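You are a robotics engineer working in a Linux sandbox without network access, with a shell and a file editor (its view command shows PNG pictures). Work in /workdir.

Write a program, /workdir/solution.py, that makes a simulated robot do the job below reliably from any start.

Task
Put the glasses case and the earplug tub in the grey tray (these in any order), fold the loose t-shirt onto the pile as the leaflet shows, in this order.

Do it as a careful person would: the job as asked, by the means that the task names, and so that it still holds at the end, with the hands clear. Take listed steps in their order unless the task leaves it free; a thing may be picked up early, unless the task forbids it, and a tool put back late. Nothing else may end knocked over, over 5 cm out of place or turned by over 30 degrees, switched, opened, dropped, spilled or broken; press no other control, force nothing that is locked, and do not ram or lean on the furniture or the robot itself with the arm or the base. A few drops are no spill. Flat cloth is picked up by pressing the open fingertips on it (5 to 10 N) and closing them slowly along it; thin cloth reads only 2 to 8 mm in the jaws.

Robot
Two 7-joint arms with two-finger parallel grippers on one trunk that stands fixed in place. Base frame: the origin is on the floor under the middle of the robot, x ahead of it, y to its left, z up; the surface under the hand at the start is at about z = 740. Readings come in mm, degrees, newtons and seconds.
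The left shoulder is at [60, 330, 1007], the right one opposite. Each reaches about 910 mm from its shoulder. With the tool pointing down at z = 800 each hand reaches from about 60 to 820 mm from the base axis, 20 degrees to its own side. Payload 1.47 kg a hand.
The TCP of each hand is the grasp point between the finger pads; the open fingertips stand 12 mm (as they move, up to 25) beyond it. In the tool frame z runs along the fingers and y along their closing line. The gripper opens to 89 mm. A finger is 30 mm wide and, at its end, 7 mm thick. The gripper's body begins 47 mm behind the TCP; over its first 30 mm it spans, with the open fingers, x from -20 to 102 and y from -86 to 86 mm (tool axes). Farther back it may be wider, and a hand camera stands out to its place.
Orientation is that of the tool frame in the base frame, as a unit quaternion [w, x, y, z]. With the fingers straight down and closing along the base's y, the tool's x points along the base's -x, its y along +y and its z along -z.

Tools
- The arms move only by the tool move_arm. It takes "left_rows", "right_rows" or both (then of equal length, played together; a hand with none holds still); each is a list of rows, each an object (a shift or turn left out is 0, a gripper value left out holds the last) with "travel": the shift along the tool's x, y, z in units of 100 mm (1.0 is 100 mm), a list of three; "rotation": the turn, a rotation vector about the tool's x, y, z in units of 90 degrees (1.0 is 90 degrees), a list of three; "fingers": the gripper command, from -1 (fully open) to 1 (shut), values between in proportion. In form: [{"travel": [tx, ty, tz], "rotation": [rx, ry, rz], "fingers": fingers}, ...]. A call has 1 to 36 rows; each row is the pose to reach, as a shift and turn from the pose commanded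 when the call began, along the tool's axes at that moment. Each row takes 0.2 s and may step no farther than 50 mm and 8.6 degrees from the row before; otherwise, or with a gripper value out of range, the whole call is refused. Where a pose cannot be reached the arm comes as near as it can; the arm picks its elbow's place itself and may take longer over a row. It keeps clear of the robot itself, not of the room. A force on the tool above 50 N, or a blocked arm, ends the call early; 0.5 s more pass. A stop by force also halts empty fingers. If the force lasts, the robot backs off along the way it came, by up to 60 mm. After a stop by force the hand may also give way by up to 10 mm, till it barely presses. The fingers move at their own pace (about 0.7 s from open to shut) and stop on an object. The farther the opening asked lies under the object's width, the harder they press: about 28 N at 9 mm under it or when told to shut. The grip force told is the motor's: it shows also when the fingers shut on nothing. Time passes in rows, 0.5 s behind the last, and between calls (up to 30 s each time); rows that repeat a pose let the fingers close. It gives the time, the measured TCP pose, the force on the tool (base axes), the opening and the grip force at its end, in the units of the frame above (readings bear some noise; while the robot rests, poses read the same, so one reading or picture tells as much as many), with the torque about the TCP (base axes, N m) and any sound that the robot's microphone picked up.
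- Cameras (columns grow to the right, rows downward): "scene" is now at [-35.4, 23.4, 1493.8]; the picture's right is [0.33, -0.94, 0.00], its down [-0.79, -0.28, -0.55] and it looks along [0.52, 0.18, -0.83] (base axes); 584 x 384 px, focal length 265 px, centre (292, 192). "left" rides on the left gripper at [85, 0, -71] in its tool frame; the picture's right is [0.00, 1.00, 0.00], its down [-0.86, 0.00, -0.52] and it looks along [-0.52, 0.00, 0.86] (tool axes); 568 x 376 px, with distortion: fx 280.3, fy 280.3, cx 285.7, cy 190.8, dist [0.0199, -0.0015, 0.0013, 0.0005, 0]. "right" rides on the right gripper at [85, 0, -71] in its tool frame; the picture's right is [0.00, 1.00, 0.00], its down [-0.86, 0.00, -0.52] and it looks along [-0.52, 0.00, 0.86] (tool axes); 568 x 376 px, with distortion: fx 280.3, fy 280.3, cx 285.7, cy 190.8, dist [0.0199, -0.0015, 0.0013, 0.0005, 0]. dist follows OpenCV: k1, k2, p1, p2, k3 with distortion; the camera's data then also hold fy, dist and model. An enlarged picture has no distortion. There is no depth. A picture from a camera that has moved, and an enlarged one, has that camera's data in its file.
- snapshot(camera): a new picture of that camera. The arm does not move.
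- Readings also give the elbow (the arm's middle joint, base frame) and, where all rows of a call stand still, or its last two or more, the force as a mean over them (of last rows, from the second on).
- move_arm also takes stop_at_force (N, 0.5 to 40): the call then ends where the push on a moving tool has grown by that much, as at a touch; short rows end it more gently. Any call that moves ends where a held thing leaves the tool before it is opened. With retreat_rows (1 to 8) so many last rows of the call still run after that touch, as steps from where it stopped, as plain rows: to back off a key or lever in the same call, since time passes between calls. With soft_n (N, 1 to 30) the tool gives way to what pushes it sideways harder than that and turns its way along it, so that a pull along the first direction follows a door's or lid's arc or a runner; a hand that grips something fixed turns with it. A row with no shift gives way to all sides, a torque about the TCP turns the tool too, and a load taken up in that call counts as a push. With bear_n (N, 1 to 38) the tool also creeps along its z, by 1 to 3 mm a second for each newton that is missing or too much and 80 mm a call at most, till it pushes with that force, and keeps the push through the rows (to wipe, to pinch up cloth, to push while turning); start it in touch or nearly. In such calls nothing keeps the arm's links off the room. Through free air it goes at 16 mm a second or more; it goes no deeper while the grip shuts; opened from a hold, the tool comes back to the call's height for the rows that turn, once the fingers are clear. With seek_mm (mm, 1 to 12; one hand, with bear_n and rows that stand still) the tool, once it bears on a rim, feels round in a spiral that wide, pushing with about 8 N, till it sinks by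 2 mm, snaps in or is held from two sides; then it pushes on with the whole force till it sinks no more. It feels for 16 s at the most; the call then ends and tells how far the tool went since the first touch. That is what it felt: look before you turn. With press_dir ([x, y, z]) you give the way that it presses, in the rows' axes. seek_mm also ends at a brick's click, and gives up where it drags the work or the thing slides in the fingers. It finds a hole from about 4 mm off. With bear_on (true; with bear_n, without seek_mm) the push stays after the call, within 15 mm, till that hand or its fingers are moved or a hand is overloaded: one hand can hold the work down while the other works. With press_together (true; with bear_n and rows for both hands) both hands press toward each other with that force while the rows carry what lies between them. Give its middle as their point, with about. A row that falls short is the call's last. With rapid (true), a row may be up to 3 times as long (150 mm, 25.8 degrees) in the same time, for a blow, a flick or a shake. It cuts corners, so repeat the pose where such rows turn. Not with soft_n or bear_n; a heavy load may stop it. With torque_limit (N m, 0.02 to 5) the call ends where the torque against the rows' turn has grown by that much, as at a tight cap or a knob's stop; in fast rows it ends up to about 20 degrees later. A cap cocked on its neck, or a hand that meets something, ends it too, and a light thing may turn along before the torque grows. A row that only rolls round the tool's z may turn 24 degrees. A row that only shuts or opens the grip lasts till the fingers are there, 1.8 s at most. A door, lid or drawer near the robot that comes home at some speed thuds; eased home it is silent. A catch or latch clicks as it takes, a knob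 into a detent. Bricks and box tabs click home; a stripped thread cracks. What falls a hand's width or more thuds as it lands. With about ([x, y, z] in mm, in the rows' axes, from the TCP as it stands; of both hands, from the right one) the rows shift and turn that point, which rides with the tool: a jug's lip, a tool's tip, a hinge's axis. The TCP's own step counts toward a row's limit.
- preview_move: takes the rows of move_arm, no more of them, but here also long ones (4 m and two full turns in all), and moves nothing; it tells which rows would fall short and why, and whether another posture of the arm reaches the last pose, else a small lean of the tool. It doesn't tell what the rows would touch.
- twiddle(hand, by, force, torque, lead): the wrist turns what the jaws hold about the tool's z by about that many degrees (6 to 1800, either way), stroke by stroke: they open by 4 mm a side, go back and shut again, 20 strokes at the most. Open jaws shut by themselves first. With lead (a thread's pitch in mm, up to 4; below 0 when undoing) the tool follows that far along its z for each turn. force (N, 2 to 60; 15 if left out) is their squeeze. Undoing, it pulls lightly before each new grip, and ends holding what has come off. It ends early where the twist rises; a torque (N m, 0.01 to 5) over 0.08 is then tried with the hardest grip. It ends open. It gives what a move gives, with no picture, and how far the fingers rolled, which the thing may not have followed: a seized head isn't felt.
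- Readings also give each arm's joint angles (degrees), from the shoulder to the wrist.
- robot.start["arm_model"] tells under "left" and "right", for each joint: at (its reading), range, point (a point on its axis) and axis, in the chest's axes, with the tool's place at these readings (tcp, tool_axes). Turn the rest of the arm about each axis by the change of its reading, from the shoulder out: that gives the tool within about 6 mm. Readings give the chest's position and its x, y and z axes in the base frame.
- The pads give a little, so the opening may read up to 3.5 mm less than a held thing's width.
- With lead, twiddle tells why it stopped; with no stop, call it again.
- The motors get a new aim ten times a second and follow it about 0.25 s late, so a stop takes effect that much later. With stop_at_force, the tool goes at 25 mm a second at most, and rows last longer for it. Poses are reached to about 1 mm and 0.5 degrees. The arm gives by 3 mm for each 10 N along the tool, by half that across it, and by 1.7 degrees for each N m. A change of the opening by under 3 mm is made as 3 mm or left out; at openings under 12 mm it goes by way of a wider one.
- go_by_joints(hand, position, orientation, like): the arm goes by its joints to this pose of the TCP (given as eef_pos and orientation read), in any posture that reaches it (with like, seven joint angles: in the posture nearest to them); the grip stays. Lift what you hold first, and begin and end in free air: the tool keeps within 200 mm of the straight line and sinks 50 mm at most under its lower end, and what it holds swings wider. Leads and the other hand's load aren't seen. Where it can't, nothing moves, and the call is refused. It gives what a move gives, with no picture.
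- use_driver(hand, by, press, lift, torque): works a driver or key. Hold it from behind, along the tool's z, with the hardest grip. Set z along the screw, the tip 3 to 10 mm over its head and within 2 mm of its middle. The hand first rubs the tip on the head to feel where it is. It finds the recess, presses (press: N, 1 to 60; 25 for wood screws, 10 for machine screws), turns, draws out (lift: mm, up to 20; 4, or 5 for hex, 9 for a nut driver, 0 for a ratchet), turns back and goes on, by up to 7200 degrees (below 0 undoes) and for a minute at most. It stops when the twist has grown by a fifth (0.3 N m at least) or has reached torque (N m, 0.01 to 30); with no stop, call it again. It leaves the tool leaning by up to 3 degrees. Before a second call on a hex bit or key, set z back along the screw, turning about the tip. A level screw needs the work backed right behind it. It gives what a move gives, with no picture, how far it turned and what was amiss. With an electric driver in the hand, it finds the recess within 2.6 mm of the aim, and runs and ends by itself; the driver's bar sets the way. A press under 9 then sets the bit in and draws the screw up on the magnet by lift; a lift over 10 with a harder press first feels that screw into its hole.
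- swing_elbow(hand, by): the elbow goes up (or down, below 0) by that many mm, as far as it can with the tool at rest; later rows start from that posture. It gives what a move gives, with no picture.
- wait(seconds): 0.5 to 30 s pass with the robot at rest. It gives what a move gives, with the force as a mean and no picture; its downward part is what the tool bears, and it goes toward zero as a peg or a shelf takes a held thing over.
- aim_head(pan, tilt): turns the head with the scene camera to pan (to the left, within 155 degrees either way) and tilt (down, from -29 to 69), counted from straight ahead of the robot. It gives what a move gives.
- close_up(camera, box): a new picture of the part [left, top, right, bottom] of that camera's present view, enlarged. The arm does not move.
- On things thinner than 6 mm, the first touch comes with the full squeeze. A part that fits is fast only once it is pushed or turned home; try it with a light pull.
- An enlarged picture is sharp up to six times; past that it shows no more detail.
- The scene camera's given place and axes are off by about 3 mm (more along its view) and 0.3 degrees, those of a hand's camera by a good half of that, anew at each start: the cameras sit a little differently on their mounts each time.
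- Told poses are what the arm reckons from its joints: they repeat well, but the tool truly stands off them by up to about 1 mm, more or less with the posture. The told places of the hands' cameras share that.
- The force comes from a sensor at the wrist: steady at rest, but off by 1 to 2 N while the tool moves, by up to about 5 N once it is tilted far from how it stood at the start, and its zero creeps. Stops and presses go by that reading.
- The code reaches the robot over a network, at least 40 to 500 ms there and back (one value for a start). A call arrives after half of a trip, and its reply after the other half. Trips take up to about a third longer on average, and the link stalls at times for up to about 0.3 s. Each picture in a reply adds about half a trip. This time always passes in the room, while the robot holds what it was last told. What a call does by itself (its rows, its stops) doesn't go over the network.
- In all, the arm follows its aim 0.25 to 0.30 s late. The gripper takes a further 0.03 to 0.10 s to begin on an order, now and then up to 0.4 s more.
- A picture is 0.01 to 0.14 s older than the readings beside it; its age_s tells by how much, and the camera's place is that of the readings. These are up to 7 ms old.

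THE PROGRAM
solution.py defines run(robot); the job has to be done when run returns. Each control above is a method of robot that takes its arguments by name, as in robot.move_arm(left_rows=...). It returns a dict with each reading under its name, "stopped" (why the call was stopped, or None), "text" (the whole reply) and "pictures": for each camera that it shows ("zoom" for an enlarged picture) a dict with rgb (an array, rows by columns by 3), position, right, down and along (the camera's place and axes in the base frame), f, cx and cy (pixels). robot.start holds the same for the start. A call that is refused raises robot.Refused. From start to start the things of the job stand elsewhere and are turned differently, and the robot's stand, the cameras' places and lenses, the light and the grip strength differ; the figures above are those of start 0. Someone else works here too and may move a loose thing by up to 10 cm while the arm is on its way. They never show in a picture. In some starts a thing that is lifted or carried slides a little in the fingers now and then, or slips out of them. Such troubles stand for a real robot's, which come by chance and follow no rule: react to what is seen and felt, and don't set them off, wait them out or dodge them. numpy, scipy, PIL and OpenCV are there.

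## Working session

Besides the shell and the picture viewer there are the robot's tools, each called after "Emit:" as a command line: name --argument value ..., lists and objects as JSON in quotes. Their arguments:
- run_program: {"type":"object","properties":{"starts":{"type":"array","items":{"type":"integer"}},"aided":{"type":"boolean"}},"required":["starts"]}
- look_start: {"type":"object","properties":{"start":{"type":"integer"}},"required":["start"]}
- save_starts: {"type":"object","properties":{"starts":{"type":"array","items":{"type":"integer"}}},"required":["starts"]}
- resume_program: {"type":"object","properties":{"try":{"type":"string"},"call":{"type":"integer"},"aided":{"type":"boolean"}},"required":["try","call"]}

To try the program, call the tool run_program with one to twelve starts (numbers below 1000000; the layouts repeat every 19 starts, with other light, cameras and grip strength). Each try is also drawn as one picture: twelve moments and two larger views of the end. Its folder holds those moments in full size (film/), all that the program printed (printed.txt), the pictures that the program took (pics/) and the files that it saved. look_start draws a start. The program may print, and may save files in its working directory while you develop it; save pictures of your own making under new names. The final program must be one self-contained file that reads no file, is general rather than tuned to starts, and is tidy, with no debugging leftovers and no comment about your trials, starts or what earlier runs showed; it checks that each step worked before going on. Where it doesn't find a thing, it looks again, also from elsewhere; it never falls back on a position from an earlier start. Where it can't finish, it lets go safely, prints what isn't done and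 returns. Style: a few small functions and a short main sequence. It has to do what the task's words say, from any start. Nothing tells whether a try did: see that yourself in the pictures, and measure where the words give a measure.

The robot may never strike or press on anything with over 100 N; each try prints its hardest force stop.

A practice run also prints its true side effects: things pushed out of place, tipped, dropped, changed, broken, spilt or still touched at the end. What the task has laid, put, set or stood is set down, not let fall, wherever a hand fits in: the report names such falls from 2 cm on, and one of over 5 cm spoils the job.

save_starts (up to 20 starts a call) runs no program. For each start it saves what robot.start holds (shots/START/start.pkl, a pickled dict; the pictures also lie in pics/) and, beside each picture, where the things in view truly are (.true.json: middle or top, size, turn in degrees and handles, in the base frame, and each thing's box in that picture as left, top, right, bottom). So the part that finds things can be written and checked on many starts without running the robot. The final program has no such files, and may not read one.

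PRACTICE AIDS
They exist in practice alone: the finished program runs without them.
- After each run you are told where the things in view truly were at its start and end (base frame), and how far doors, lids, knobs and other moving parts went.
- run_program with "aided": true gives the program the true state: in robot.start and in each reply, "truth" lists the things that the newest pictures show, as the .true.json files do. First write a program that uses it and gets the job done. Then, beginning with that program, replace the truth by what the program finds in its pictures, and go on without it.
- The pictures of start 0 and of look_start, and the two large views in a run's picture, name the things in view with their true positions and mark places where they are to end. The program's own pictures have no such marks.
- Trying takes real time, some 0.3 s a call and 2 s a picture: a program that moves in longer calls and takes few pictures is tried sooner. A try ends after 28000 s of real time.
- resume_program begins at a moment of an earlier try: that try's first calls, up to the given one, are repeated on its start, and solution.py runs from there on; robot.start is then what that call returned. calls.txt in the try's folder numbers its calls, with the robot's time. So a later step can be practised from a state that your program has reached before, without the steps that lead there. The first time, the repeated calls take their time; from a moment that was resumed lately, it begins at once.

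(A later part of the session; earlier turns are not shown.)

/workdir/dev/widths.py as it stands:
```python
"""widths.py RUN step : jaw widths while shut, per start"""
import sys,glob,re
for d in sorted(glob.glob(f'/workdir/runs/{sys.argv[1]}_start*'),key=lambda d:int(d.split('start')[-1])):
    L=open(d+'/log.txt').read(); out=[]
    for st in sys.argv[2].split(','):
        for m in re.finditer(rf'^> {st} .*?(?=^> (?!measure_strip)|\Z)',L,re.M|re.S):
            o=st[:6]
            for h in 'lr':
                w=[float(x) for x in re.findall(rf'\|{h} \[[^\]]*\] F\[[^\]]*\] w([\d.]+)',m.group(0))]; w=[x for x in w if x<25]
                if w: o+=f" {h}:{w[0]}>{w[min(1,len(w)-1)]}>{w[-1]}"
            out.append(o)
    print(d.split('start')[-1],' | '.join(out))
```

```bash
cd /workdir; cat dev/src/a_head.py dev/src/c_motion.py
```

```text
"""Puts the earplug tub and the glasses case in the tray, then folds the loose t-shirt onto the pile.

Lengths are in mm and angles in degrees, in the base frame. The shirt is folded on the free part of the
table, left of the pile, with its collar to the left.
"""
from collections import namedtuple

import cv2
import numpy as np
from scipy.ndimage import binary_fill_holes, map_coordinates
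from scipy.optimize import least_squares
from scipy.spatial.transform import Rotation

LEFT, RIGHT = HANDS = ("left", "right")
TABLE_Z, PILE_Z = 740.0, 779.0
PILE_LENGTH, PILE_WIDTH = 362.0, 286.0
TRAY_LENGTH, TRAY_WIDTH, TRAY_RIM_Z, TRAY_FLOOR_Z = 260.0, 120.0, 770.0, 744.0

# One half of the flat shirt's outline, as (distance from the collar, distance from the middle line).
NECK, SHOULDER, SLEEVE, CUFF, ARMPIT, HEM = np.array(
    [[0, 77], [59, 210], [188, 358], [299, 289], [284, 240], [682, 236]], float)


class Setback(Exception):
    """A step did not work out; the message says what was seen or felt."""


def unit(angle):
    return np.array([np.cos(np.radians(angle)), np.sin(np.radians(angle))])


def bearing(vector):
    return np.degrees(np.arctan2(vector[1], vector[0]))


def nearest_turn(angle, to, period=360):
    return to + (angle - to + period / 2) % period - period / 2


class Frame(namedtuple("Frame", "origin angle")):
    """A place and a direction on the table; its points are given as (along, to the left)."""

    def axes(self):
        return np.array([unit(self.angle), unit(self.angle + 90)])

    def at(self, points):
        return self.origin + np.asarray(points, float) @ self.axes()

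    def local(self, points):
        return (np.asarray(points, float) - self.origin) @ self.axes().T



# ---------------------------------------------------------------- moving

SHOULDERS = {LEFT: np.array([60.0, 330, 1007]), RIGHT: np.array([60.0, -330, 1007])}
TIP = 24.0  # how far the shut fingertips stand beyond the TCP
WRIST_NEAREST, WRIST_FARTHEST, TIP_FARTHEST = 170.0, 622.0, 875.0
UP = np.array([0, 0, 1.0, 0, 0, 0])


def aim(point, z, heading, lean=(0, 0)):
    """A hand's pose: the fingertips' place, the side that its camera is on, and how the fingers lean from upright."""
    return np.array([*point, z, heading, *lean], float)


HOME = {LEFT: aim((450, 400), 1030, 10), RIGHT: aim((450, -250), 1030, 10)}
PARKED = {LEFT: aim((280, 700), 1056, 40), RIGHT: aim((290, -450), 1100, -10)}


def leaned(lean):
    lean = np.atleast_2d(lean)
    return Rotation.from_rotvec(np.c_[lean[:, 1], -lean[:, 0], np.zeros(len(lean))], degrees=True)


def outward(hand, point):
    return bearing(point[:2] - SHOULDERS[hand][:2])


def in_reach(hand, target, direction=None, margin=0):
    """The aim with the least added lean, outward or in the given direction, at which the wrist can be there."""
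    out = unit(outward(hand, target))
    extras = np.arange(-40, 110, 0.25)
    leans = target[4:] + extras[:, None] * (out if direction is None else unit(direction))
    wrists = target[:3] + leaned(leans).apply([*(-76 * out), 271]) - SHOULDERS[hand]
    distance = np.linalg.norm(wrists, axis=1)
    excess = np.max([WRIST_NEAREST - distance, 90 - wrists[:, :2] @ out, distance - WRIST_FARTHEST], axis=0)
    excess = np.maximum(excess + margin, 0)
    return np.r_[target[:4], leans[np.argmin(10 * excess + np.abs(extras))]]


def drawn_in(hand, target):
    """The aim, no farther ahead than the hand can stretch."""
    _, y, z = target[:3] - SHOULDERS[hand]
    return np.r_[min(target[0], SHOULDERS[hand][0] + np.sqrt(max(TIP_FARTHEST ** 2 - y * y - z * z, 0))), target[1:]]


def tool_poses(hand, aims):
    """TCP places and orientations for a list of aims."""
    aims = np.array([in_reach(hand, target) for target in aims])
    turns = leaned(aims[:, 4:]) * Rotation.from_euler("xz", np.c_[np.full(len(aims), 180), aims[:, 3]], degrees=True)
    return aims[:, :3] - turns.apply([0, 0, TIP]), turns


def in_rows(starts, ends, step):
    """Aims for the rows of a straight move of one or both hands, each row as long as is allowed."""
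    shares = np.linspace(0, 1, 25)
    effort = np.full(len(shares) - 1, 1e-6)
    for hand in ends:
        places, turns = tool_poses(hand, starts[hand] + np.outer(shares, ends[hand] - starts[hand]))
        effort = np.maximum.reduce([effort, np.linalg.norm(np.diff(places, axis=0), axis=1) / step,
                                    np.degrees((turns[:-1].inv() * turns[1:]).magnitude()) / 7.5])
    total = np.r_[0, np.cumsum(effort)]
    rows = np.interp(np.linspace(0, total[-1], int(total[-1]) + 2)[1:], total, shares)
    return [{hand: starts[hand] + share * (ends[hand] - starts[hand]) for hand in ends} for share in rows]


def within_row_limits(steps):
    """Each hand's shifts and turns, with rows put in wherever a step would be too long for one row."""
    paths = {hand: np.r_[np.zeros((1, 6)), rows] for hand, rows in steps.items()}
    sizes = [np.linalg.norm(np.diff(path, axis=0).reshape(-1, 2, 3), axis=2) / (49.5, 8.5) for path in paths.values()]
    counts = np.max(sizes, axis=(0, 2)).astype(int) + 1
    return {hand: np.vstack([np.linspace(p, q, count + 1)[1:] for p, q, count in zip(path, path[1:], counts)])
            for hand, path in paths.items()}


class Arms:
    """Both arms, with the aims and finger openings that they were last given."""

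    def __init__(self, robot):
        self.robot, self.reading, self.aims = robot, robot.start, {}
        self.openings = {hand: self.width(hand) for hand in HANDS}

    def width(self, hand):
        return self.reading[hand + "_gripper_width"]

    def has_cloth(self, hand):
        return self.openings[hand] == 0 and self.width(hand) > 0.6

    def pose(self, hand):
        turn = Rotation.from_quat(np.roll(self.reading[hand + "_orientation"], -1))
        return np.array(self.reading[hand + "_eef_pos"], float), turn

    def tip(self, hand):
        place, turn = self.pose(hand)
        return place + turn.apply([0, 0, TIP])

    def force(self, hand):
        return np.array(self.reading[hand + "_force"], float)

    def set_posture(self, hand, target):
        """Goes to an aim by the joints, with the elbow up."""
        (place,), turns = tool_poses(hand, [target])
        side = 1 if hand == RIGHT else -1
        swing, far = outward(hand, place), np.linalg.norm((place - SHOULDERS[hand])[:2])
        like = [side * swing, -85 + far / 5, 0, 205 - far / 4, 0, 80, side * (swing - target[3])]
        self.reading = self.robot.go_by_joints(hand=hand, position=place.tolist(), like=[float(a) for a in like],
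                                               orientation=np.roll(turns.as_quat()[0], 1).tolist())
        self.aims[hand] = target

    def send(self, steps, **options):
        """One call; steps holds for each hand its rows as (shift, turn, opening)."""
        rows = {hand + "_rows": [{"travel": (np.asarray(shift) / 100).tolist(), "rotation": (np.asarray(turn) / 90).tolist(),
                                  "fingers": float(np.clip(1 - opening / 44.5, -1, 1))}
                                 for shift, turn, opening in steps[hand]] for hand in steps}
        self.reading = self.robot.move_arm(**rows, **options)

    def play(self, rows, **options):
        """Plays rows of aims from where the hands are; returns how many of them were done."""
        steps, places = {}, {}
        for hand in rows[0]:
            place, turn = self.pose(hand)
            places[hand], turns = tool_poses(hand, [row[hand] for row in rows])
            steps[hand] = np.c_[turn.inv().apply(places[hand] - place), (turn.inv() * turns).as_rotvec(degrees=True)]
        self.send({hand: [(row[:3], row[3:], self.openings[hand]) for row in path[:36]]
                   for hand, path in within_row_limits(steps).items()}, **options)
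        miss = np.max([np.linalg.norm(places[hand] - self.pose(hand)[0], axis=1) for hand in places], axis=0)
        done = len(rows) if miss[-1] < 8 else int(np.argmin(miss))
        self.aims.update(rows[max(done - 1, 0)])
        return done

    def move(self, *goals, step=45):
        """Moves through goals, each with an aim for one hand or both."""
        rows, starts = [], dict(self.aims)
        for goal in goals:
            rows += in_rows(starts, goal, step)
            starts.update(goal)
        stalls = 0
        while rows:
            done = self.play(rows[:35])
            rows, stalls = rows[done:], stalls + (done < min(3, len(rows)))
            if any(self.openings[hand] == 0 and not self.has_cloth(hand) for hand in HANDS):
                raise Setback("a hand holds no cloth")
            if stalls > 2 or "force" in (self.reading["stopped"] or ""):
                raise Setback(f"an arm stopped short: {self.reading['stopped'] or 'out of reach'}")

    def feel_down(self, hand, z, force):
        """Lowers a hand to height z or until it touches; tells whether it touched."""
        target = self.aims[hand] + (z - self.aims[hand][2]) * UP
        self.play(in_rows(self.aims, {hand: target}, 8), stop_at_force=force)
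        self.aims[hand] = np.r_[self.tip(hand), target[3:]]
        return self.reading["stopped"] is not None

    def fingers(self, hands, opening, rows=1, **options):
        """Opens or shuts the fingers on the spot, evenly over so many rows."""
        still = np.zeros(3)
        self.send({hand: [(still, still, w) for w in np.linspace(self.openings[hand], opening, rows + 1)[1:]]
                   for hand in hands}, **options)
        self.openings.update(dict.fromkeys(hands, opening))

    def rise(self, hands, z):
        self.move({hand: self.aims[hand] + max(z - self.aims[hand][2], 0) * UP for hand in hands})

    def straighten_up(self):
        """Brings both arms home with their elbows up, a posture that they lose in long work near the shoulders."""
        for hand in (RIGHT, LEFT):
            try:
                self.set_posture(hand, HOME[hand])
            except self.robot.Refused:
                self.reading = self.robot.swing_elbow(hand=hand, by=300)

    def go_home(self):
        self.rise(HANDS, TABLE_Z + 140)
        self.move(HOME)
        if any(abs(self.reading[hand + "_joint angles"][2]) > 20 for hand in HANDS):
            self.straighten_up()

    def look(self, camera):
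        return self.robot.snapshot(camera=camera)["pictures"][camera]

    def zoom(self, scene, frame, along, across):
        """An enlarged scene picture of a rectangle in a frame."""
        corners = frame.at([(a, b) for a in along for b in across])
        pixels = project(scene, np.c_[corners, np.full(4, TABLE_Z + 20)]).clip(0, scene["rgb"].shape[1::-1])
        box = [int(p) for p in (*pixels.min(0), *pixels.max(0))]
        return self.robot.close_up(camera="scene", box=box)["pictures"]["zoom"]
```

```bash
cd /workdir; cat dev/src/b_vision.py dev/src/d_tray.py dev/src/z_dev.py dev/variants.py
```

```text
# ---------------------------------------------------------------- seeing

CELL = 2.0
GRID = np.stack(np.meshgrid(np.arange(60, 1160, CELL), np.arange(-700, 1200, CELL), indexing="ij"), -1)


def project(picture, points):
    """Pixel positions of points in the base frame."""
    rays = points - picture["position"]
    depth = np.maximum(rays @ picture["along"], 1.0)
    x = np.clip(rays @ picture["right"] / depth, -2, 2)
    y = np.clip(rays @ picture["down"] / depth, -2, 2)
    k1, k2, p1, p2, k3 = picture.get("dist", np.zeros(5))
    r2 = x * x + y * y
    radial = 1 + r2 * (k1 + r2 * (k2 + r2 * k3))
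    x, y = x * radial + 2 * p1 * x * y + p2 * (r2 + 2 * x * x), y * radial + p1 * (r2 + 2 * y * y) + 2 * p2 * x * y
    return np.stack([picture["cx"] + picture["f"] * x, picture["cy"] + picture.get("fy", picture["f"]) * y], -1)


def from_above(picture, z):
    """The picture's colours on the table grid, as if all lay at height z; black where it doesn't see."""
    pixels = project(picture, np.dstack([GRID, np.full(GRID.shape[:2], z)])).astype(np.float32) - 0.5
    smooth = cv2.GaussianBlur(picture["rgb"].astype(np.float32), (0, 0), 0.7)
    return np.moveaxis(cv2.remap(smooth, pixels, None, cv2.INTER_LINEAR), -1, 0)


def sample(values, points):
    """The values of a map on the table grid at these points."""
    return map_coordinates(values, ((points - GRID[0, 0]) / CELL).T, order=1, mode="nearest", output=float)


def is_orange(r, g, b):
    return (r > 40) & (g < 0.72 * r) & (b < 0.56 * r)


def is_blue(r, g, b):
    return (b > 35) & (r < 0.62 * b) & (g < 0.9 * b)


def is_green(r, g, b):
    return (g > 35) & (r < 0.78 * g) & (b < 0.82 * g)


def is_dark_grey(r, g, b):
    bright, dim = np.maximum.reduce([r, g, b]), np.minimum.reduce([r, g, b])
    grey = (bright > 0) & (dim > 0.65 * bright)
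    return grey & (g < 0.74 * np.median(g[grey])) if grey.any() else grey


def within(frame, along, across):
    """Mask of a rectangle in a frame, given by its two ranges."""
    a, b = np.moveaxis(frame.local(GRID), -1, 0)
    return (a > along[0]) & (a < along[1]) & (b > across[0]) & (b < across[1])


def near(point, radius):
    return np.linalg.norm(GRID - point, axis=-1) < radius


def morph(mask, operation, size):
    kernel = cv2.getStructuringElement(cv2.MORPH_ELLIPSE, (int(size / CELL) | 1,) * 2)
    return cv2.morphologyEx(mask.astype(np.uint8), operation, kernel) > 0


def largest(mask):
    """The largest patch of a mask, with its holes filled."""
    count, labels, stats, _ = cv2.connectedComponentsWithStats(mask.astype(np.uint8))
    if count < 2:
        return mask
    return binary_fill_holes(labels == 1 + np.argmax(stats[1:, cv2.CC_STAT_AREA]))


def area(mask):
    return mask.sum() * CELL ** 2


def footprint(picture, colour, low, high):
    """Where an upright thing of that colour stands that reaches from height low to height high."""
    return colour(*from_above(picture, low)) & colour(*from_above(picture, high))


def bounding_box(mask):
    """Frame in the middle of a mask's smallest rectangle, along its long side; and its length and width."""
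    middle, (length, width), angle = cv2.minAreaRect(GRID[mask].astype(np.float32))
    if length < width:
        length, width, angle = width, length, angle + 90
    return Frame(np.array(middle), angle), length + CELL, width + CELL


def corner(mask, direction):
    """The mask's outermost corner in a direction, as a frame that points into the mask."""
    points = GRID[mask]
    if len(points) < 100:
        raise Setback("no cloth where a corner should be")
    height = points @ unit(direction)
    tip = points[height > height.max() - 1.5].mean(0)
    return Frame(tip, bearing(points[np.linalg.norm(points - tip, axis=1) < 50].mean(0) - tip))


def trace(*corners, spacing=12):
    """Evenly spaced points along a chain of corners."""
    return np.vstack([np.linspace(p, q, int(np.linalg.norm(np.subtract(q, p)) / spacing) + 1, endpoint=False)
                      for p, q in zip(corners, corners[1:])])


def fit_outline(mask, outline, guesses):
    """The frame in which an outline lies best on the mask's edge, and the share of it within 12 mm of that."""
    inside = mask.astype(np.uint8)
    depth = cv2.distanceTransform(inside, cv2.DIST_L2, 5) - cv2.distanceTransform(1 - inside, cv2.DIST_L2, 5)
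    depth = CELL * (depth - 0.5 * np.sign(depth))

    def gaps(p):
        return sample(depth, Frame(p[:2], p[2]).at(outline))

    def refine(guess):
        p = np.array([*guess.origin, guess.angle])
        for scale in (30, 5):
            result = least_squares(gaps, p, loss="cauchy", f_scale=scale, x_scale=[1, 1, 0.2], max_nfev=40)
            p = result.x
        return result

    best = min(map(refine, guesses), key=lambda result: result.cost)
    return Frame(best.x[:2], best.x[2]), np.mean(np.abs(best.fun) < 12)


def find_pile(picture):
    """Frame in the middle of the pile, pointing to its collar."""
    solid = morph(footprint(picture, is_orange, TABLE_Z + 10, PILE_Z - 3), cv2.MORPH_OPEN, 6)
    solid = binary_fill_holes(morph(solid, cv2.MORPH_CLOSE, 14)).astype(np.float32)
    cover = [cv2.blur(solid, (int((PILE_WIDTH + rim) / CELL), int((PILE_LENGTH + rim) / CELL))) for rim in (-20, 40)]
    middle = GRID[np.unravel_index(np.argmax(cover[0] - 0.7 * cover[1]), solid.shape)]
    x, y = PILE_LENGTH / 2 - 5, PILE_WIDTH / 2 - 4
    outline = trace((x - 45, y), (-x, y), (-x, -y), (x - 45, -y))
    pile, match = fit_outline(solid > 0, outline, [Frame(middle, angle) for angle in (-12, 0, 12)])
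    return pile if match > 0.6 else None


def find_tray(picture, pile):
    """Frame in the middle of the tray, along it and pointing left."""
    def outlined(r, g, b):
        dark = is_dark_grey(r, g, b) | is_green(r, g, b) | is_blue(r, g, b)
        return binary_fill_holes(morph(dark & (GRID[..., 0] > pile.origin[0] - PILE_LENGTH / 2), cv2.MORPH_CLOSE, 8))

    solid = morph(footprint(picture, outlined, TABLE_Z + 2, TRAY_RIM_Z), cv2.MORPH_OPEN, 50)
    count, labels = cv2.connectedComponents(solid.astype(np.uint8))
    for label in range(1, count):
        tray, length, width = bounding_box(labels == label)
        if abs(length - TRAY_LENGTH) < 25 and abs(width - TRAY_WIDTH) < 22:
            return Frame(tray.origin, nearest_turn(tray.angle, 90, 180))
    return None


def fit_tray(picture, tray):
    """The frame near a first estimate in which the picture steps from dark to light all round the tray's rim."""
    light = np.log(from_above(picture, TRAY_RIM_Z).sum(0) + 10)
    half = np.array([TRAY_LENGTH, TRAY_WIDTH]) / 2 - 2
    rim = trace((1, 1), (-1, 1), (-1, -1), (1, -1), (1, 1), spacing=0.12)

    def contrast(frame):
        return np.clip(sample(light, frame.at(rim * (half + 3))) - sample(light, frame.at(rim * (half - 3))), 0, 0.4).sum()

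    for step in (4, 1):
        shifts = step * np.arange(-5, 6)
        tray = max((Frame(tray.origin + (x, y), tray.angle + turn) for x in shifts for y in shifts
                    for turn in step * np.arange(-1, 1.1, 0.5)), key=contrast)
    return tray


Thing = namedtuple("Thing", "name colour low high length width place")
TUB = Thing("earplug tub", is_green, 26, 34, 50, 50, 84)
CASE = Thing("glasses case", is_blue, 10, 33, 148, 53, -36)


def find_thing(picture, thing, pile):
    """Frame in the middle of a thing, and the height it stands at; its colour shows from low to high above that."""
    for floor in (PILE_Z, TRAY_FLOOR_Z):
        solid = footprint(picture, thing.colour, floor + thing.low, floor + thing.high)
        solid = largest(morph(solid, cv2.MORPH_CLOSE, 14))
        if area(solid) > 0.35 * thing.length * thing.width:
            place = bounding_box(solid)[0]
            if floor != PILE_Z or np.all(np.abs(pile.local(place.origin)) < [PILE_LENGTH / 2, PILE_WIDTH / 2]):
                return place, floor
    return None, None


def cloth_mask(picture, pile, around=None):
    """The loose shirt on the table, or its part within a hand's breadth of a point."""
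    free = (GRID[..., 0] > pile.origin[0] - 215) & ~within(pile, (-215, 235), (-200, PILE_WIDTH / 2 + 8))
    mask = morph(is_orange(*from_above(picture, TABLE_Z + 4)) & free, cv2.MORPH_CLOSE, 8)
    return largest(morph(mask if around is None else mask & near(around, 110), cv2.MORPH_OPEN, 6))


def find_shirt(mask):
    """Frame at the collar, pointing to the hem, of a shirt whose far side lies flat; else None."""
    guesses = [Frame(corner(mask, angle + 35).origin - Frame(0, angle).at(HEM), angle) for angle in range(-150, -80, 15)]
    shirt, match = fit_outline(mask, trace(NECK, SHOULDER, SLEEVE, CUFF, ARMPIT, HEM), guesses)
    hem_seen = (mask & near(shirt.at(HEM), 80)).any()
    return shirt if match > 0.65 and hem_seen else None


def print_contrast(picture, shirt, z):
    """How much darker than the cloth the darkest spots are where the front of the shirt bears its print."""
    red = from_above(picture, z)[0]
    shade = (red / np.maximum(cv2.morphologyEx(red, cv2.MORPH_CLOSE, np.ones((13, 13))), 1))
    return 1 - np.percentile(shade[within(shirt, (135, 225), (-70, 70))], 6)


def end_point(mask, strip, side):
    """The point on the end of a strip that lies a finger's breadth in from its left (1) or right (-1) side."""
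    if area(mask) < 3000:
        raise Setback("no cloth where the end of the shirt should be")
    along, across = strip.local(GRID[mask]).T * [[1], [side]]
    lane = across[along > along.max() - 70].max() - 28
    return strip.at((along[np.abs(across - lane) < 12].max(), side * lane))


# ---------------------------------------------------------------- the things for the tray

HEAD_VIEWS = [(15, 52), (0, 48), (-15, 58), (30, 55)]
CARRY_Z = PILE_Z + 14  # the underside of a carried thing, low so that a slip does no harm
GRIP_Z = 6  # the fingertips above that underside


def search(arms, find, what):
    """Looks from one view after another until find makes something of the scene picture."""
    arms.go_home()
    arms.move(PARKED)
    for pan, tilt in HEAD_VIEWS:
        arms.robot.aim_head(pan=pan, tilt=tilt)
        found = find(arms.look("scene"))
        if found is not None:
            arms.move(HOME)
            return found
    raise Setback(f"the {what} is nowhere to be seen")


def locate_pile(arms):
    """The pile, found in the scene picture and measured with the right hand's camera."""
    pile = search(arms, find_pile, "pile")
    arms.move({RIGHT: aim(pile.at((10, 150)), 1080, 90)})
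    return find_pile(arms.look(RIGHT)) or pile


def locate_tray(arms, pile):
    """The tray, found in the scene picture and measured with the right hand's camera."""
    tray = search(arms, lambda scene: find_tray(arms.zoom(scene, pile, (-200, 450), (-300, 300)), pile), "tray")
    arms.move({RIGHT: aim(tray.at((55, 10)), 970, tray.angle)})
    return fit_tray(arms.look(RIGHT), tray)


def grip_heading(thing, place, other):
    """Across the case; for the round tub, so that no finger comes down between it and the other thing."""
    if thing is CASE:
        return nearest_turn(place.angle, 45, 180)
    if other is None or np.linalg.norm(other.origin - place.origin) > 140:
        return 90
    closest = other.at((np.clip(other.local(place.origin)[0], -50, 50), 0))
    return nearest_turn(bearing(closest - place.origin), 45, 180)


def pick_up(arms, thing, pile, place):
    """Homes in on a thing with the hand's camera, grips it and lifts it."""
    heading = nearest_turn(place.angle, 45, 180) if thing is CASE else 90
    arms.move({RIGHT: aim(place.origin, PILE_Z + 130, heading)})
    arms.fingers([RIGHT], 80)
    for _ in range(6):
        picture = arms.look(RIGHT)
        place, floor = find_thing(picture, thing, pile)
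        if place is None:
            raise Setback(f"the {thing.name} is not under the hand")
        heading = grip_heading(thing, place, find_thing(picture, CASE, pile)[0])
        above = aim(place.origin, floor + 65, heading)
        if np.abs(above - arms.aims[RIGHT])[:3].max() < 5:
            break
        arms.move({RIGHT: np.r_[above[:2], arms.aims[RIGHT][2], above[3:]]}, {RIGHT: above})
    if arms.feel_down(RIGHT, floor + GRIP_Z, 6) and arms.tip(RIGHT)[2] > floor + GRIP_Z + 8:
        raise Setback(f"a finger came down on something beside the {thing.name}")
    arms.fingers([RIGHT], thing.width - 10)
    if abs(arms.width(RIGHT) - thing.width) > 6:
        raise Setback(f"the {thing.name} is not in the fingers")
    arms.rise([RIGHT], CARRY_Z + GRIP_Z)


def set_down(arms, thing, tray):
    """Carries the held thing to its place in the tray, lowers it till it stands and lets go."""
    arms.move({RIGHT: aim(tray.at((thing.place, 0)), CARRY_Z + GRIP_Z, tray.angle)}, step=30)
    if arms.width(RIGHT) < thing.width - 6:
        raise Setback(f"the {thing.name} slipped out of the fingers")
    arms.feel_down(RIGHT, TRAY_FLOOR_Z - 4, 4)
    arms.fingers([RIGHT], thing.width + 13)
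    arms.rise([RIGHT], PILE_Z + 120)


def stow(arms, thing, pile):
    """Puts a thing in its place in the tray, until the hand's camera sees it standing there."""
    for attempt in range(6):
        try:
            tray = locate_tray(arms, pile)
            place, _ = find_thing(arms.look(RIGHT), thing, pile)
            if place is not None and np.all(np.abs(tray.local(place.origin) - (thing.place, 0)) < (16, 28)):
                return True
            pick_up(arms, thing, pile, search(arms, lambda scene: find_thing(scene, thing, pile)[0], thing.name))
            set_down(arms, thing, tray)
        except Setback as setback:
            print(f"Trying the {thing.name} again: {setback}.")
            arms.fingers([RIGHT], thing.width + 13)
    return False


# ================================================================ development harness
import pickle as _pk, time as _tm, traceback as _tb, functools as _ft
np.set_printoptions(precision=0, suppress=True, linewidth=200)
_T0 = _tm.time(); _N = [0]; _S = {}
def _log(*a):
    with open("log.txt", "a") as f: print(*a, file=f)
def _truth(a):
    t = a.get("truth") or []
    t = t.get("things", []) if isinstance(t, dict) else t
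    for x in t:
        if "own_corners" in x: _log("      truth", {k: v for k, v in x.items() if k in ("own_corners", "neck", "top_z")})
class _Proxy:
    def __init__(s, robot): s.r = robot; s.start = robot.start; s.Refused = robot.Refused
    def __getattr__(s, name):
        f = getattr(s.r, name)
        def call(**kw):
            a = f(**kw); _N[0] += 1
            line = f"   {_N[0]} {name} "
            if "left_eef_pos" in a and name not in ("snapshot", "close_up", "aim_head"):
                n = len(kw.get("left_rows") or kw.get("right_rows") or [])
                line += f"n{n} t={a['t']} rt={_tm.time()-_T0:.0f} "
                for h in HANDS:
                    if h + "_rows" in kw or kw.get("hand") == h:
                        line += f"|{h[0]} {np.array(a[h+'_eef_pos'])} F{np.array(a[h+'_force'])} w{a[h+'_gripper_width']} J{np.array(a[h+'_joint angles'])} "
                odd = [l for l in a["text"].split("\n") if not l.startswith(("t:", "left_", "right_", "chest", "head", "left joints allow", "right joints allow", "truth"))]
                line += f" {a['stopped'] or ''} " + (("NOTE " + " ".join(odd)[:220]) if odd else "")
            else: line += str(kw.get("camera", ""))
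            _log(line)
            if name == "close_up": _truth(a)
            return a
        return call
def _short(v):
    if isinstance(v, Frame): return f"F({np.round(v.origin)},{v.angle:.1f})"
    if isinstance(v, Thing): return v.name
    if isinstance(v, np.ndarray): return str(np.round(v)) if v.size < 8 else ""
    if isinstance(v, (tuple, list)): return "(" + ",".join(filter(None, map(_short, v))) + ")"
    if isinstance(v, dict): return "" if "rgb" in v else "{" + ",".join(f"{k}:{_short(x)}" for k, x in v.items()) + "}"
    if isinstance(v, (float, int, np.floating)): return f"{v:.2f}"
    return "None" if v is None else ""
def _wrap(name, step):
    f = globals()[name]
    @_ft.wraps(f)
    def g(*a, **k):
        if step:
            _log(f"> {name} @{_N[0]} " + " ".join(filter(None, map(_short, a))))
            _S[f"{name}@{_N[0]}"] = dict(aims={h: v.tolist() for h, v in a[0].aims.items()}, openings={h: float(v) for h, v in a[0].openings.items()},
                                         frames=[(x.origin.tolist(), float(x.angle)) for x in a if isinstance(x, Frame)])
            _pk.dump(_S, open("steps.pkl", "wb"))
        r = f(*a, **k)
        if r is not None or not step: _log(f"  = {name} {_short(r)}")
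        return r
    globals()[name] = g
for _n in STEPS.split():
    if _n in globals(): _wrap(_n, True)
for _n in VALUES.split():
    if _n in globals(): _wrap(_n, False)
_run = run
def run(robot):
    p = _Proxy(robot)
    n = RESUME["start"] if RESUME else min(IDS, key=lambda k: np.linalg.norm(np.subtract(IDS[k], robot.start["right_eef_pos"])))
    V.update(VARIANTS.get(n, {})); _log("start", n, V)
    try:
        if RESUME:
            _N[0] = RESUME["call"]; arms = Arms(p); arms.reading = p.wait(seconds=0.5)
            arms.aims = {h: np.array(v) for h, v in RESUME["aims"].items()}; arms.openings = dict(RESUME["openings"])
            pile = Frame(np.array(RESUME["pile"][0]), RESUME["pile"][1])
            exec(RESUME["code"], globals(), dict(arms=arms, pile=pile))
        else: _run(p)
    except Exception as e:
        _log(_tb.format_exc()); print("EXC", repr(e)[:200])
    try:
        a = p.snapshot(camera="scene"); _truth(a)
    except Exception: pass
    print("rt", round(_tm.time() - _T0), "calls", _N[0])

V=dict(near="b",u=150,span=612,over=60,far_u=275,take=10,taut=24,hem_deep=5,hem_taut=4,reach=80,deep=22,wide=62,narrow=15,rev=1,low=22)
N=dict(near="n"); O=dict(over=30); R=dict(rev=-0.65); W=dict(deep=28,wide=76,narrow=22); H=dict(hem_deep=12,reach=88,hem_taut=12)
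VARIANTS={0:{},1:O|R,2:W|H,13:O|W|R,17:H|R,5:O|W|H,3:dict(span=622)|R,8:N,4:N|W|R|H,6:N|R|H,10:N|W,14:N|H}
```

```bash
cd /workdir; python3 dev/stages.py 030 turn_over,fold_far_side,fold_hem,lay_on_pile 17,5,4,6,1,3 2.5; python3 dev/widths.py 030 turn_over,fold_far_side,fold_hem,lay_on_pile
```

```text
0 turn_o l:3.8>3.8>3.2 r:4.8>1.9>1.9 | fold_f
1 turn_o l:3.0>2.7>2.7 r:7.6>3.4>3.4 | fold_f l:4.6>3.4>3.4 r:3.0>2.7>2.7 | fold_h l:2.7>2.7>2.7 r:4.9>4.6>4.6 | lay_on l:7.2>5.7>5.7 r:3.4>3.4>3.4
2 turn_o l:3.6>3.6>3.6 r:3.9>3.3>2.4 | fold_f
3 turn_o l:3.6>3.2>2.7 r:4.8>4.8>4.4 | fold_f l:4.4>4.4>4.4 r:4.8>3.6>3.6 | fold_h l:7.7>4.1>4.1 r:2.7>2.7>2.7 | lay_on l:4.1>2.7>3.2 r:7.7>6.8>6.8
4 turn_o l:4.8>4.8>4.4 r:4.4>4.1>3.7 | fold_f l:4.8>4.4>4.4 r:3.1>2.7>2.7 | fold_h l:4.4>4.1>4.1 r:6.1>3.1>3.1 | lay_on l:6.8>6.1>5.4 r:6.8>6.1>6.1
5 turn_o l:3.6>3.6>3.2 r:6.4>4.8>4.0 | fold_f l:4.0>4.4>4.4 r:3.6>3.6>3.6 | fold_h l:7.2>3.6>3.6 r:7.2>3.6>3.6 | lay_on l:7.2>6.0>5.6 r:7.2>6.8>6.4
6 turn_o l:4.4>4.0>2.8 r:6.0>4.8>3.6 | fold_f l:4.8>4.8>4.8 r:3.6>2.4>2.4 | fold_h l:4.4>3.2>3.2 r:5.2>5.2>4.4 | lay_on l:6.8>4.4>4.4 r:6.0>4.8>4.8
8 turn_o l:3.0>2.7>2.7 r:5.3>4.2>2.3 | fold_f l:4.6>4.6>4.2 r:17.1>1.9>1.9 | fold_h l:1.9>1.9>1.9 r:3.0>3.0>3.0 | lay_on l:4.2>4.2>4.2 r:4.9>4.6>4.9
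10 turn_o l:4.1>3.6>3.2 r:4.8>4.8>3.6 | fold_f l:4.1>3.6>3.6 r:3.6>3.2>3.2 | fold_h l:7.1>2.4>2.4 r:6.5>2.7>2.7 | lay_on l:10.0>8.3>8.3 r:6.5>0.0>0.0
13 turn_o l:4.3>4.0>3.6 r:3.6>3.6>3.2 | fold_f l:4.0>4.0>4.0 r:4.0>4.0>4.0 | fold_h l:2.9>2.5>2.5 r:0.0>0.0>0.0
14 turn_o l:4.8>4.0>2.9 r:4.0>3.5>2.9 | fold_f l:4.5>3.5>3.5 r:21.1>2.4>1.9 | fold_h l:4.8>4.0>4.0 r:5.1>4.8>4.8 | lay_on l:4.0>3.5>3.5 r:4.8>4.5>4.5
17 turn_o l:4.4>4.0>3.2 r:3.6>3.6>3.2 | fold_f l:4.0>4.0>4.0 r:4.0>4.0>4.0 | fold_h l:4.0>4.0>4.0 r:4.8>3.6>3.6 | lay_on l:4.8>3.6>4.0 r:4.4>4.0>3.6
```

View /tmp/a.png

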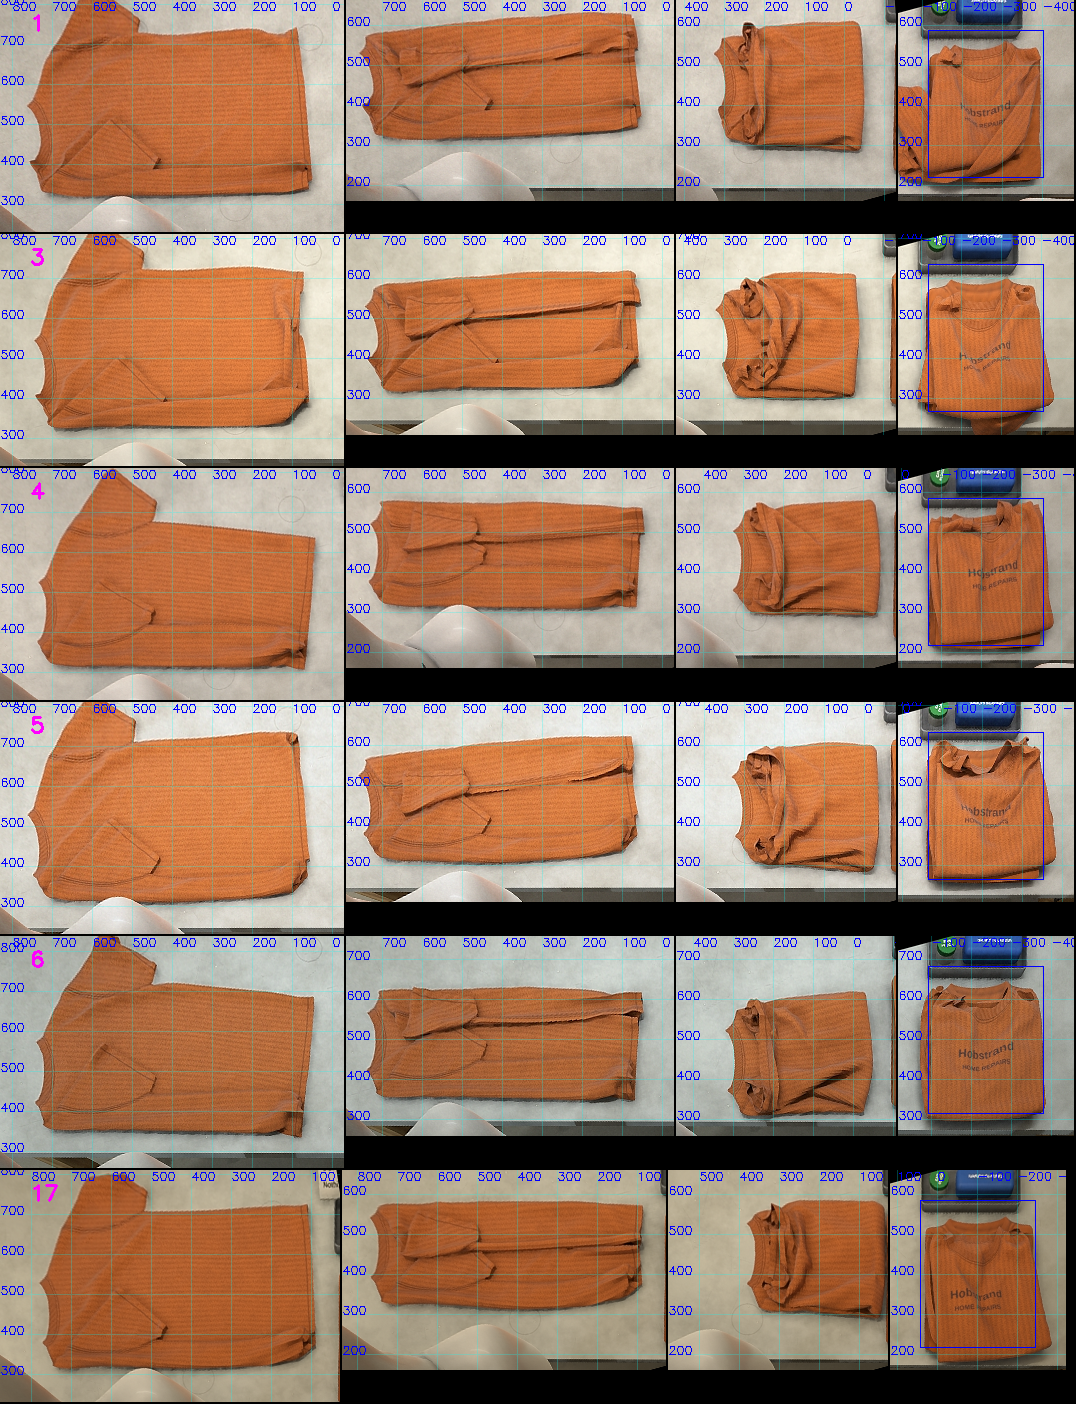

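```bash
cd /workdir; python3 dev/stages.py 030 turn_over,fold_far_side,fold_hem,lay_on_pile 0,2,8,10,13,14 2.5; python3 dev/relief.py 030 pile 17,5,4,6 1.0; for s in 17 5 4 6; do grep truth runs/030_start$s/log.txt | tail -1 | cut -c1-600; done; cat runs/030_start6/printed.txt | tail -20
```

```text
['17 med28 p95 60 p99 74', '5 med30 p95 48 p99 66', '4 med24 p95 48 p99 68', '6 med28 p95 54 p99 72']
      truth {'top_z': 820.0, 'own_corners': [[487.0, -58.0, 788.0], [511.0, -175.0, 785.0], [336.0, -103.0, 792.0], [395.0, 1.0, 789.0]], 'neck': [516.0, -77.0, 781.0]}
      truth {'top_z': 845.0, 'own_corners': [[579.0, -125.0, 815.0], [594.0, -290.0, 810.0], [445.0, -210.0, 786.0], [494.0, -135.0, 793.0]], 'neck': [523.0, -201.0, 803.0]}
      truth {'top_z': 827.0, 'own_corners': [[544.0, -119.0, 792.0], [548.0, -260.0, 788.0], [389.0, -237.0, 784.0], [454.0, -112.0, 789.0]], 'neck': [504.0, -221.0, 799.0]}
      truth {'top_z': 822.0, 'own_corners': [[614.0, -130.0, 816.0], [597.0, -323.0, 781.0], [448.0, -247.0, 785.0], [522.0, -115.0, 793.0]], 'neck': [589.0, -234.0, 781.0]}
rt 2489 calls 248
```

View /tmp/a.png

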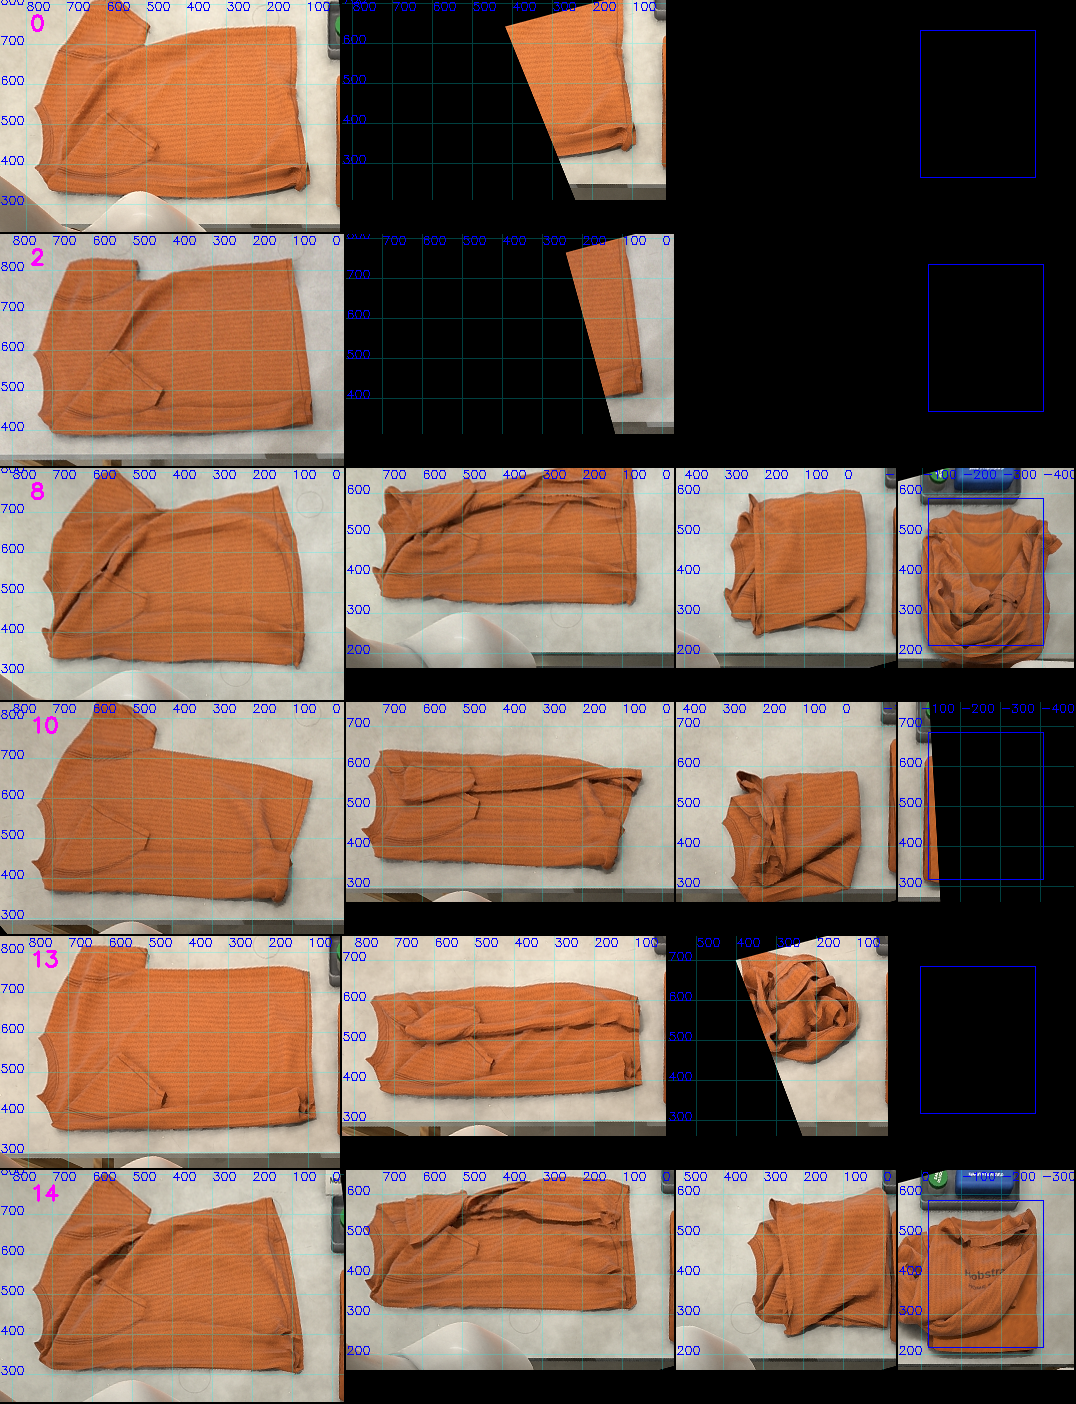

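View /tmp/b.png

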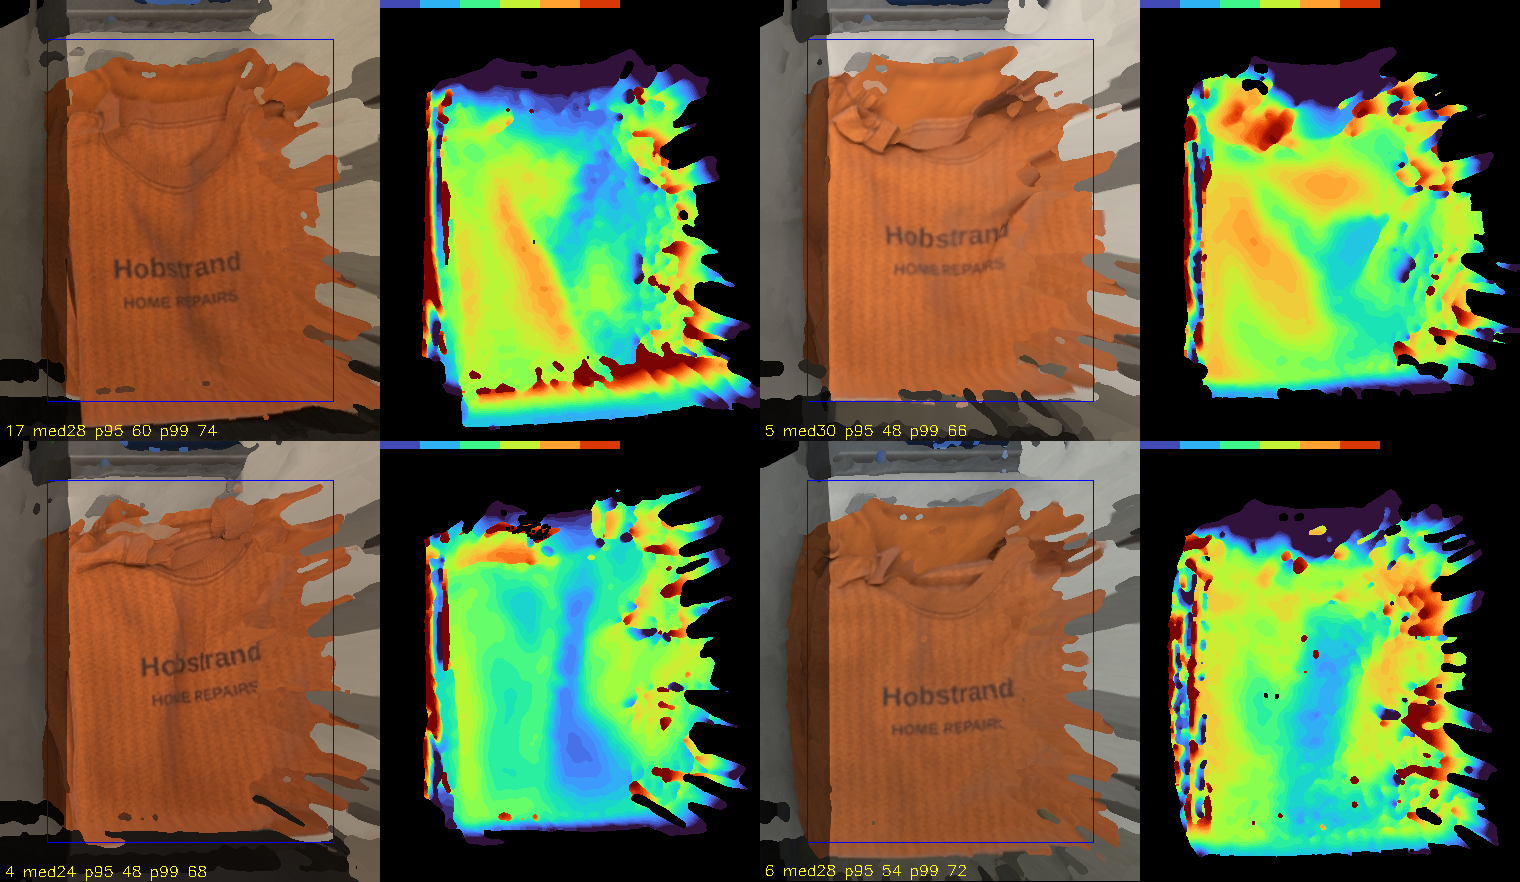

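```bash
cd /workdir; cat dev/build.py; for r in 030_start6 030_start17 026_start1 023_start0 022_start0; do echo == $r; grep -A1 '^>' runs/$r/log.txt | grep -o '^> [a-z_]* @[0-9]*\|t=[0-9.]* rt=[0-9]*' | paste - - | awk '{printf "%s ", $0; print ""}' | grep -v 'pinch\|look_cl\|let_go\|survey' | head -30; tail -1 runs/$r/printed.txt; done; nproc
```

```text
"""build.py final | dev [extra.py] | resume TRY step@call 'code' [extra.py]"""
import sys,glob,pickle
src=''.join(open(f).read() for f in sorted(glob.glob('/workdir/dev/src/[a-y]_*.py')))
mode=sys.argv[1]
if mode!='final':
    resume=None; extra=sys.argv[2:] 
    if mode=='resume':
        S=pickle.load(open(f'/workdir/runs/{sys.argv[2]}/steps.pkl','rb')); s=S[sys.argv[3]]
        resume=dict(call=int(sys.argv[3].split('@')[1]),aims=s['aims'],openings=s['openings'],pile=s['frames'][0],code=sys.argv[4],start=int(sys.argv[2].split('start')[1])); extra=sys.argv[5:]
    for e in extra: src+='\n\n'+open(e).read()
    import json; ids={n:pickle.load(open(f'/workdir/shots/{n}/start.pkl','rb'))['right_eef_pos'] for n in range(19)}
    ids={n:[float(x) for x in v] for n,v in ids.items()}
    src+=open('/workdir/dev/variants.py').read()
    src+=f'''
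IDS={ids!r}
RESUME={resume!r}
STEPS="locate_pile stow pick_up set_down trail stretch_out free_hem turn_over spread_face_down fold_far_side fold_hem lay_on_pile measure_strip fold_shirt check_result straighten"
VALUES="find_pile fit_tray find_thing find_shirt print_contrast tauten"
'''+open('/workdir/dev/src/z_dev.py').read()
open('/workdir/solution.py','w').write(src); compile(src,'s','exec'); print(len(src.splitlines()),'lines')
== 030_start6
> locate_pile @2	t=8.2 rt=4 
> stow @10	t=19.2 rt=14 
> pick_up @26	t=49.0 rt=37 
> set_down @38	t=67.8 rt=53 
> stow @52	t=91.5 rt=69 
> pick_up @68	t=120.5 rt=87 
> set_down @76	t=132.0 rt=98 
> fold_shirt @90	> spread_face_down @90 
> trail @90	t=155.0 rt=122 
> stretch_out @105	> turn_over @126 
t=236.6 rt=842	> fold_far_side @157 
t=306.9 rt=1750	> fold_hem @167 
> measure_strip @167	t=330.0 rt=1960 
> lay_on_pile @196	> measure_strip @196 
t=377.4 rt=2231	 
rt 2489 calls 248
== 030_start17
> locate_pile @2	t=7.9 rt=6 
> stow @10	t=21.3 rt=17 
> pick_up @26	t=50.6 rt=40 
> set_down @34	t=63.8 rt=51 
> stow @48	t=86.2 rt=72 
> pick_up @64	t=116.4 rt=94 
> set_down @72	t=128.5 rt=105 
> fold_shirt @86	> spread_face_down @86 
> trail @86	t=151.1 rt=121 
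> stretch_out @101	> turn_over @121 
t=235.6 rt=927	> fold_far_side @140 
t=275.3 rt=1335	> fold_hem @152 
> measure_strip @152	t=300.5 rt=1553 
> lay_on_pile @182	> measure_strip @182 
t=347.5 rt=1883	 
rt 2354 calls 234
== 026_start1
> locate_pile @2	t=8.3 rt=4 
> stow @8	t=17.1 rt=10 
> pick_up @20	t=36.1 rt=23 
> set_down @32	t=54.1 rt=38 
> stow @44	t=72.8 rt=52 
> pick_up @56	t=93.8 rt=68 
> set_down @64	t=105.6 rt=80 
> fold_shirt @79	> spread_face_down @79 
> trail @79	t=131.0 rt=99 
> stretch_out @92	> turn_over @108 
t=202.1 rt=443	> fold_far_side @137 
t=269.8 rt=797	> fold_hem @147 
> measure_strip @147	t=290.4 rt=944 
> lay_on_pile @167	> measure_strip @167 
t=329.9 rt=1081	 
rt 1259 calls 191
== 023_start0
   shirt {'top_z': 825.0, 'own_corners': [[563.0, 35.0, 762.0], [559.0, -188.0, 781.0], [447.0, -127.0, 786.0], [470.0, -101.0, 784.0]], 'lies_open': 0.3, 'neck': [574.0, -142.0, 781.0]}
== 022_start0
   shirt {'top_z': 825.0, 'own_corners': [[562.0, 35.0, 762.0], [559.0, -188.0, 781.0], [447.0, -127.0, 787.0], [470.0, -101.0, 784.0]], 'lies_open': 0.3, 'neck': [574.0, -142.0, 781.0]}
2grep: runs/023_start0/log.txt: No such file or directory
grep: runs/022_start0/log.txt: No such file or directory
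```

```bash
cd /workdir; python3 dev/hand.py 030 lay_on_pile 1,3,4,5,6,17 left,right; cat dev/hand.py | head -50
```

```text
"""hand.py RUN step starts camera [nth] [mm/px] [half] [z] -> /tmp/a.png : hand camera picture in a step, from above, with the pinch that follows"""
import sys,glob,re,pickle; sys.path.insert(0,'/workdir/dev')
from vis import *; from relief import pictures
run,step,starts,cams=sys.argv[1:5]; a=sys.argv[5:]+[None]*4
nth=int(a[0] or 0); S=float(a[1] or 0.8); H=float(a[2] or 120); Z=float(a[3] or 744); ims=[];L=[]
for s in starts.split(','):
    d=f'/workdir/runs/{s}' if 'start' in s else f'/workdir/runs/{run}_start{s}'; log=open(d+'/log.txt').read(); at=re.findall(rf'^> {step} @(\d+)',log,re.M)
    if not at: continue
    for cam in cams.split(','):
        P=[(c,p) for c,p in pictures(d) if c>int(at[0]) and cam in p.split('/')[-1]]
        P=[(c,p) for c,p in P if load(p)['position'][2]<1080]
        if len(P)<=nth: continue
        c,p=P[nth]; rest=log[log.index(f'   {c} snapshot'):]
        m=next((np.array(x.split(),float) for x in re.findall(rf'\|{cam[0]} \[([^\]]*)\]',rest) if float(x.split()[2])<800),None)
        pic=load(p)
        if m is None: m=pic['position']+pic['along']*(pic['position'][2]-744)/-pic['along'][2]
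        im=top(pic,z=Z,x=(m[0]-H,m[0]+H),y=(m[1]-H,m[1]+H),s=S,grid=False); cv2.drawMarker(im,(int(H/S),)*2,(0,0,255),cv2.MARKER_CROSS,int(36/S),1)
        ims.append(im); L.append(s+cam[0])
sheet(ims,max(1,1800//ims[0].shape[1]),'/tmp/a.png',L)
```

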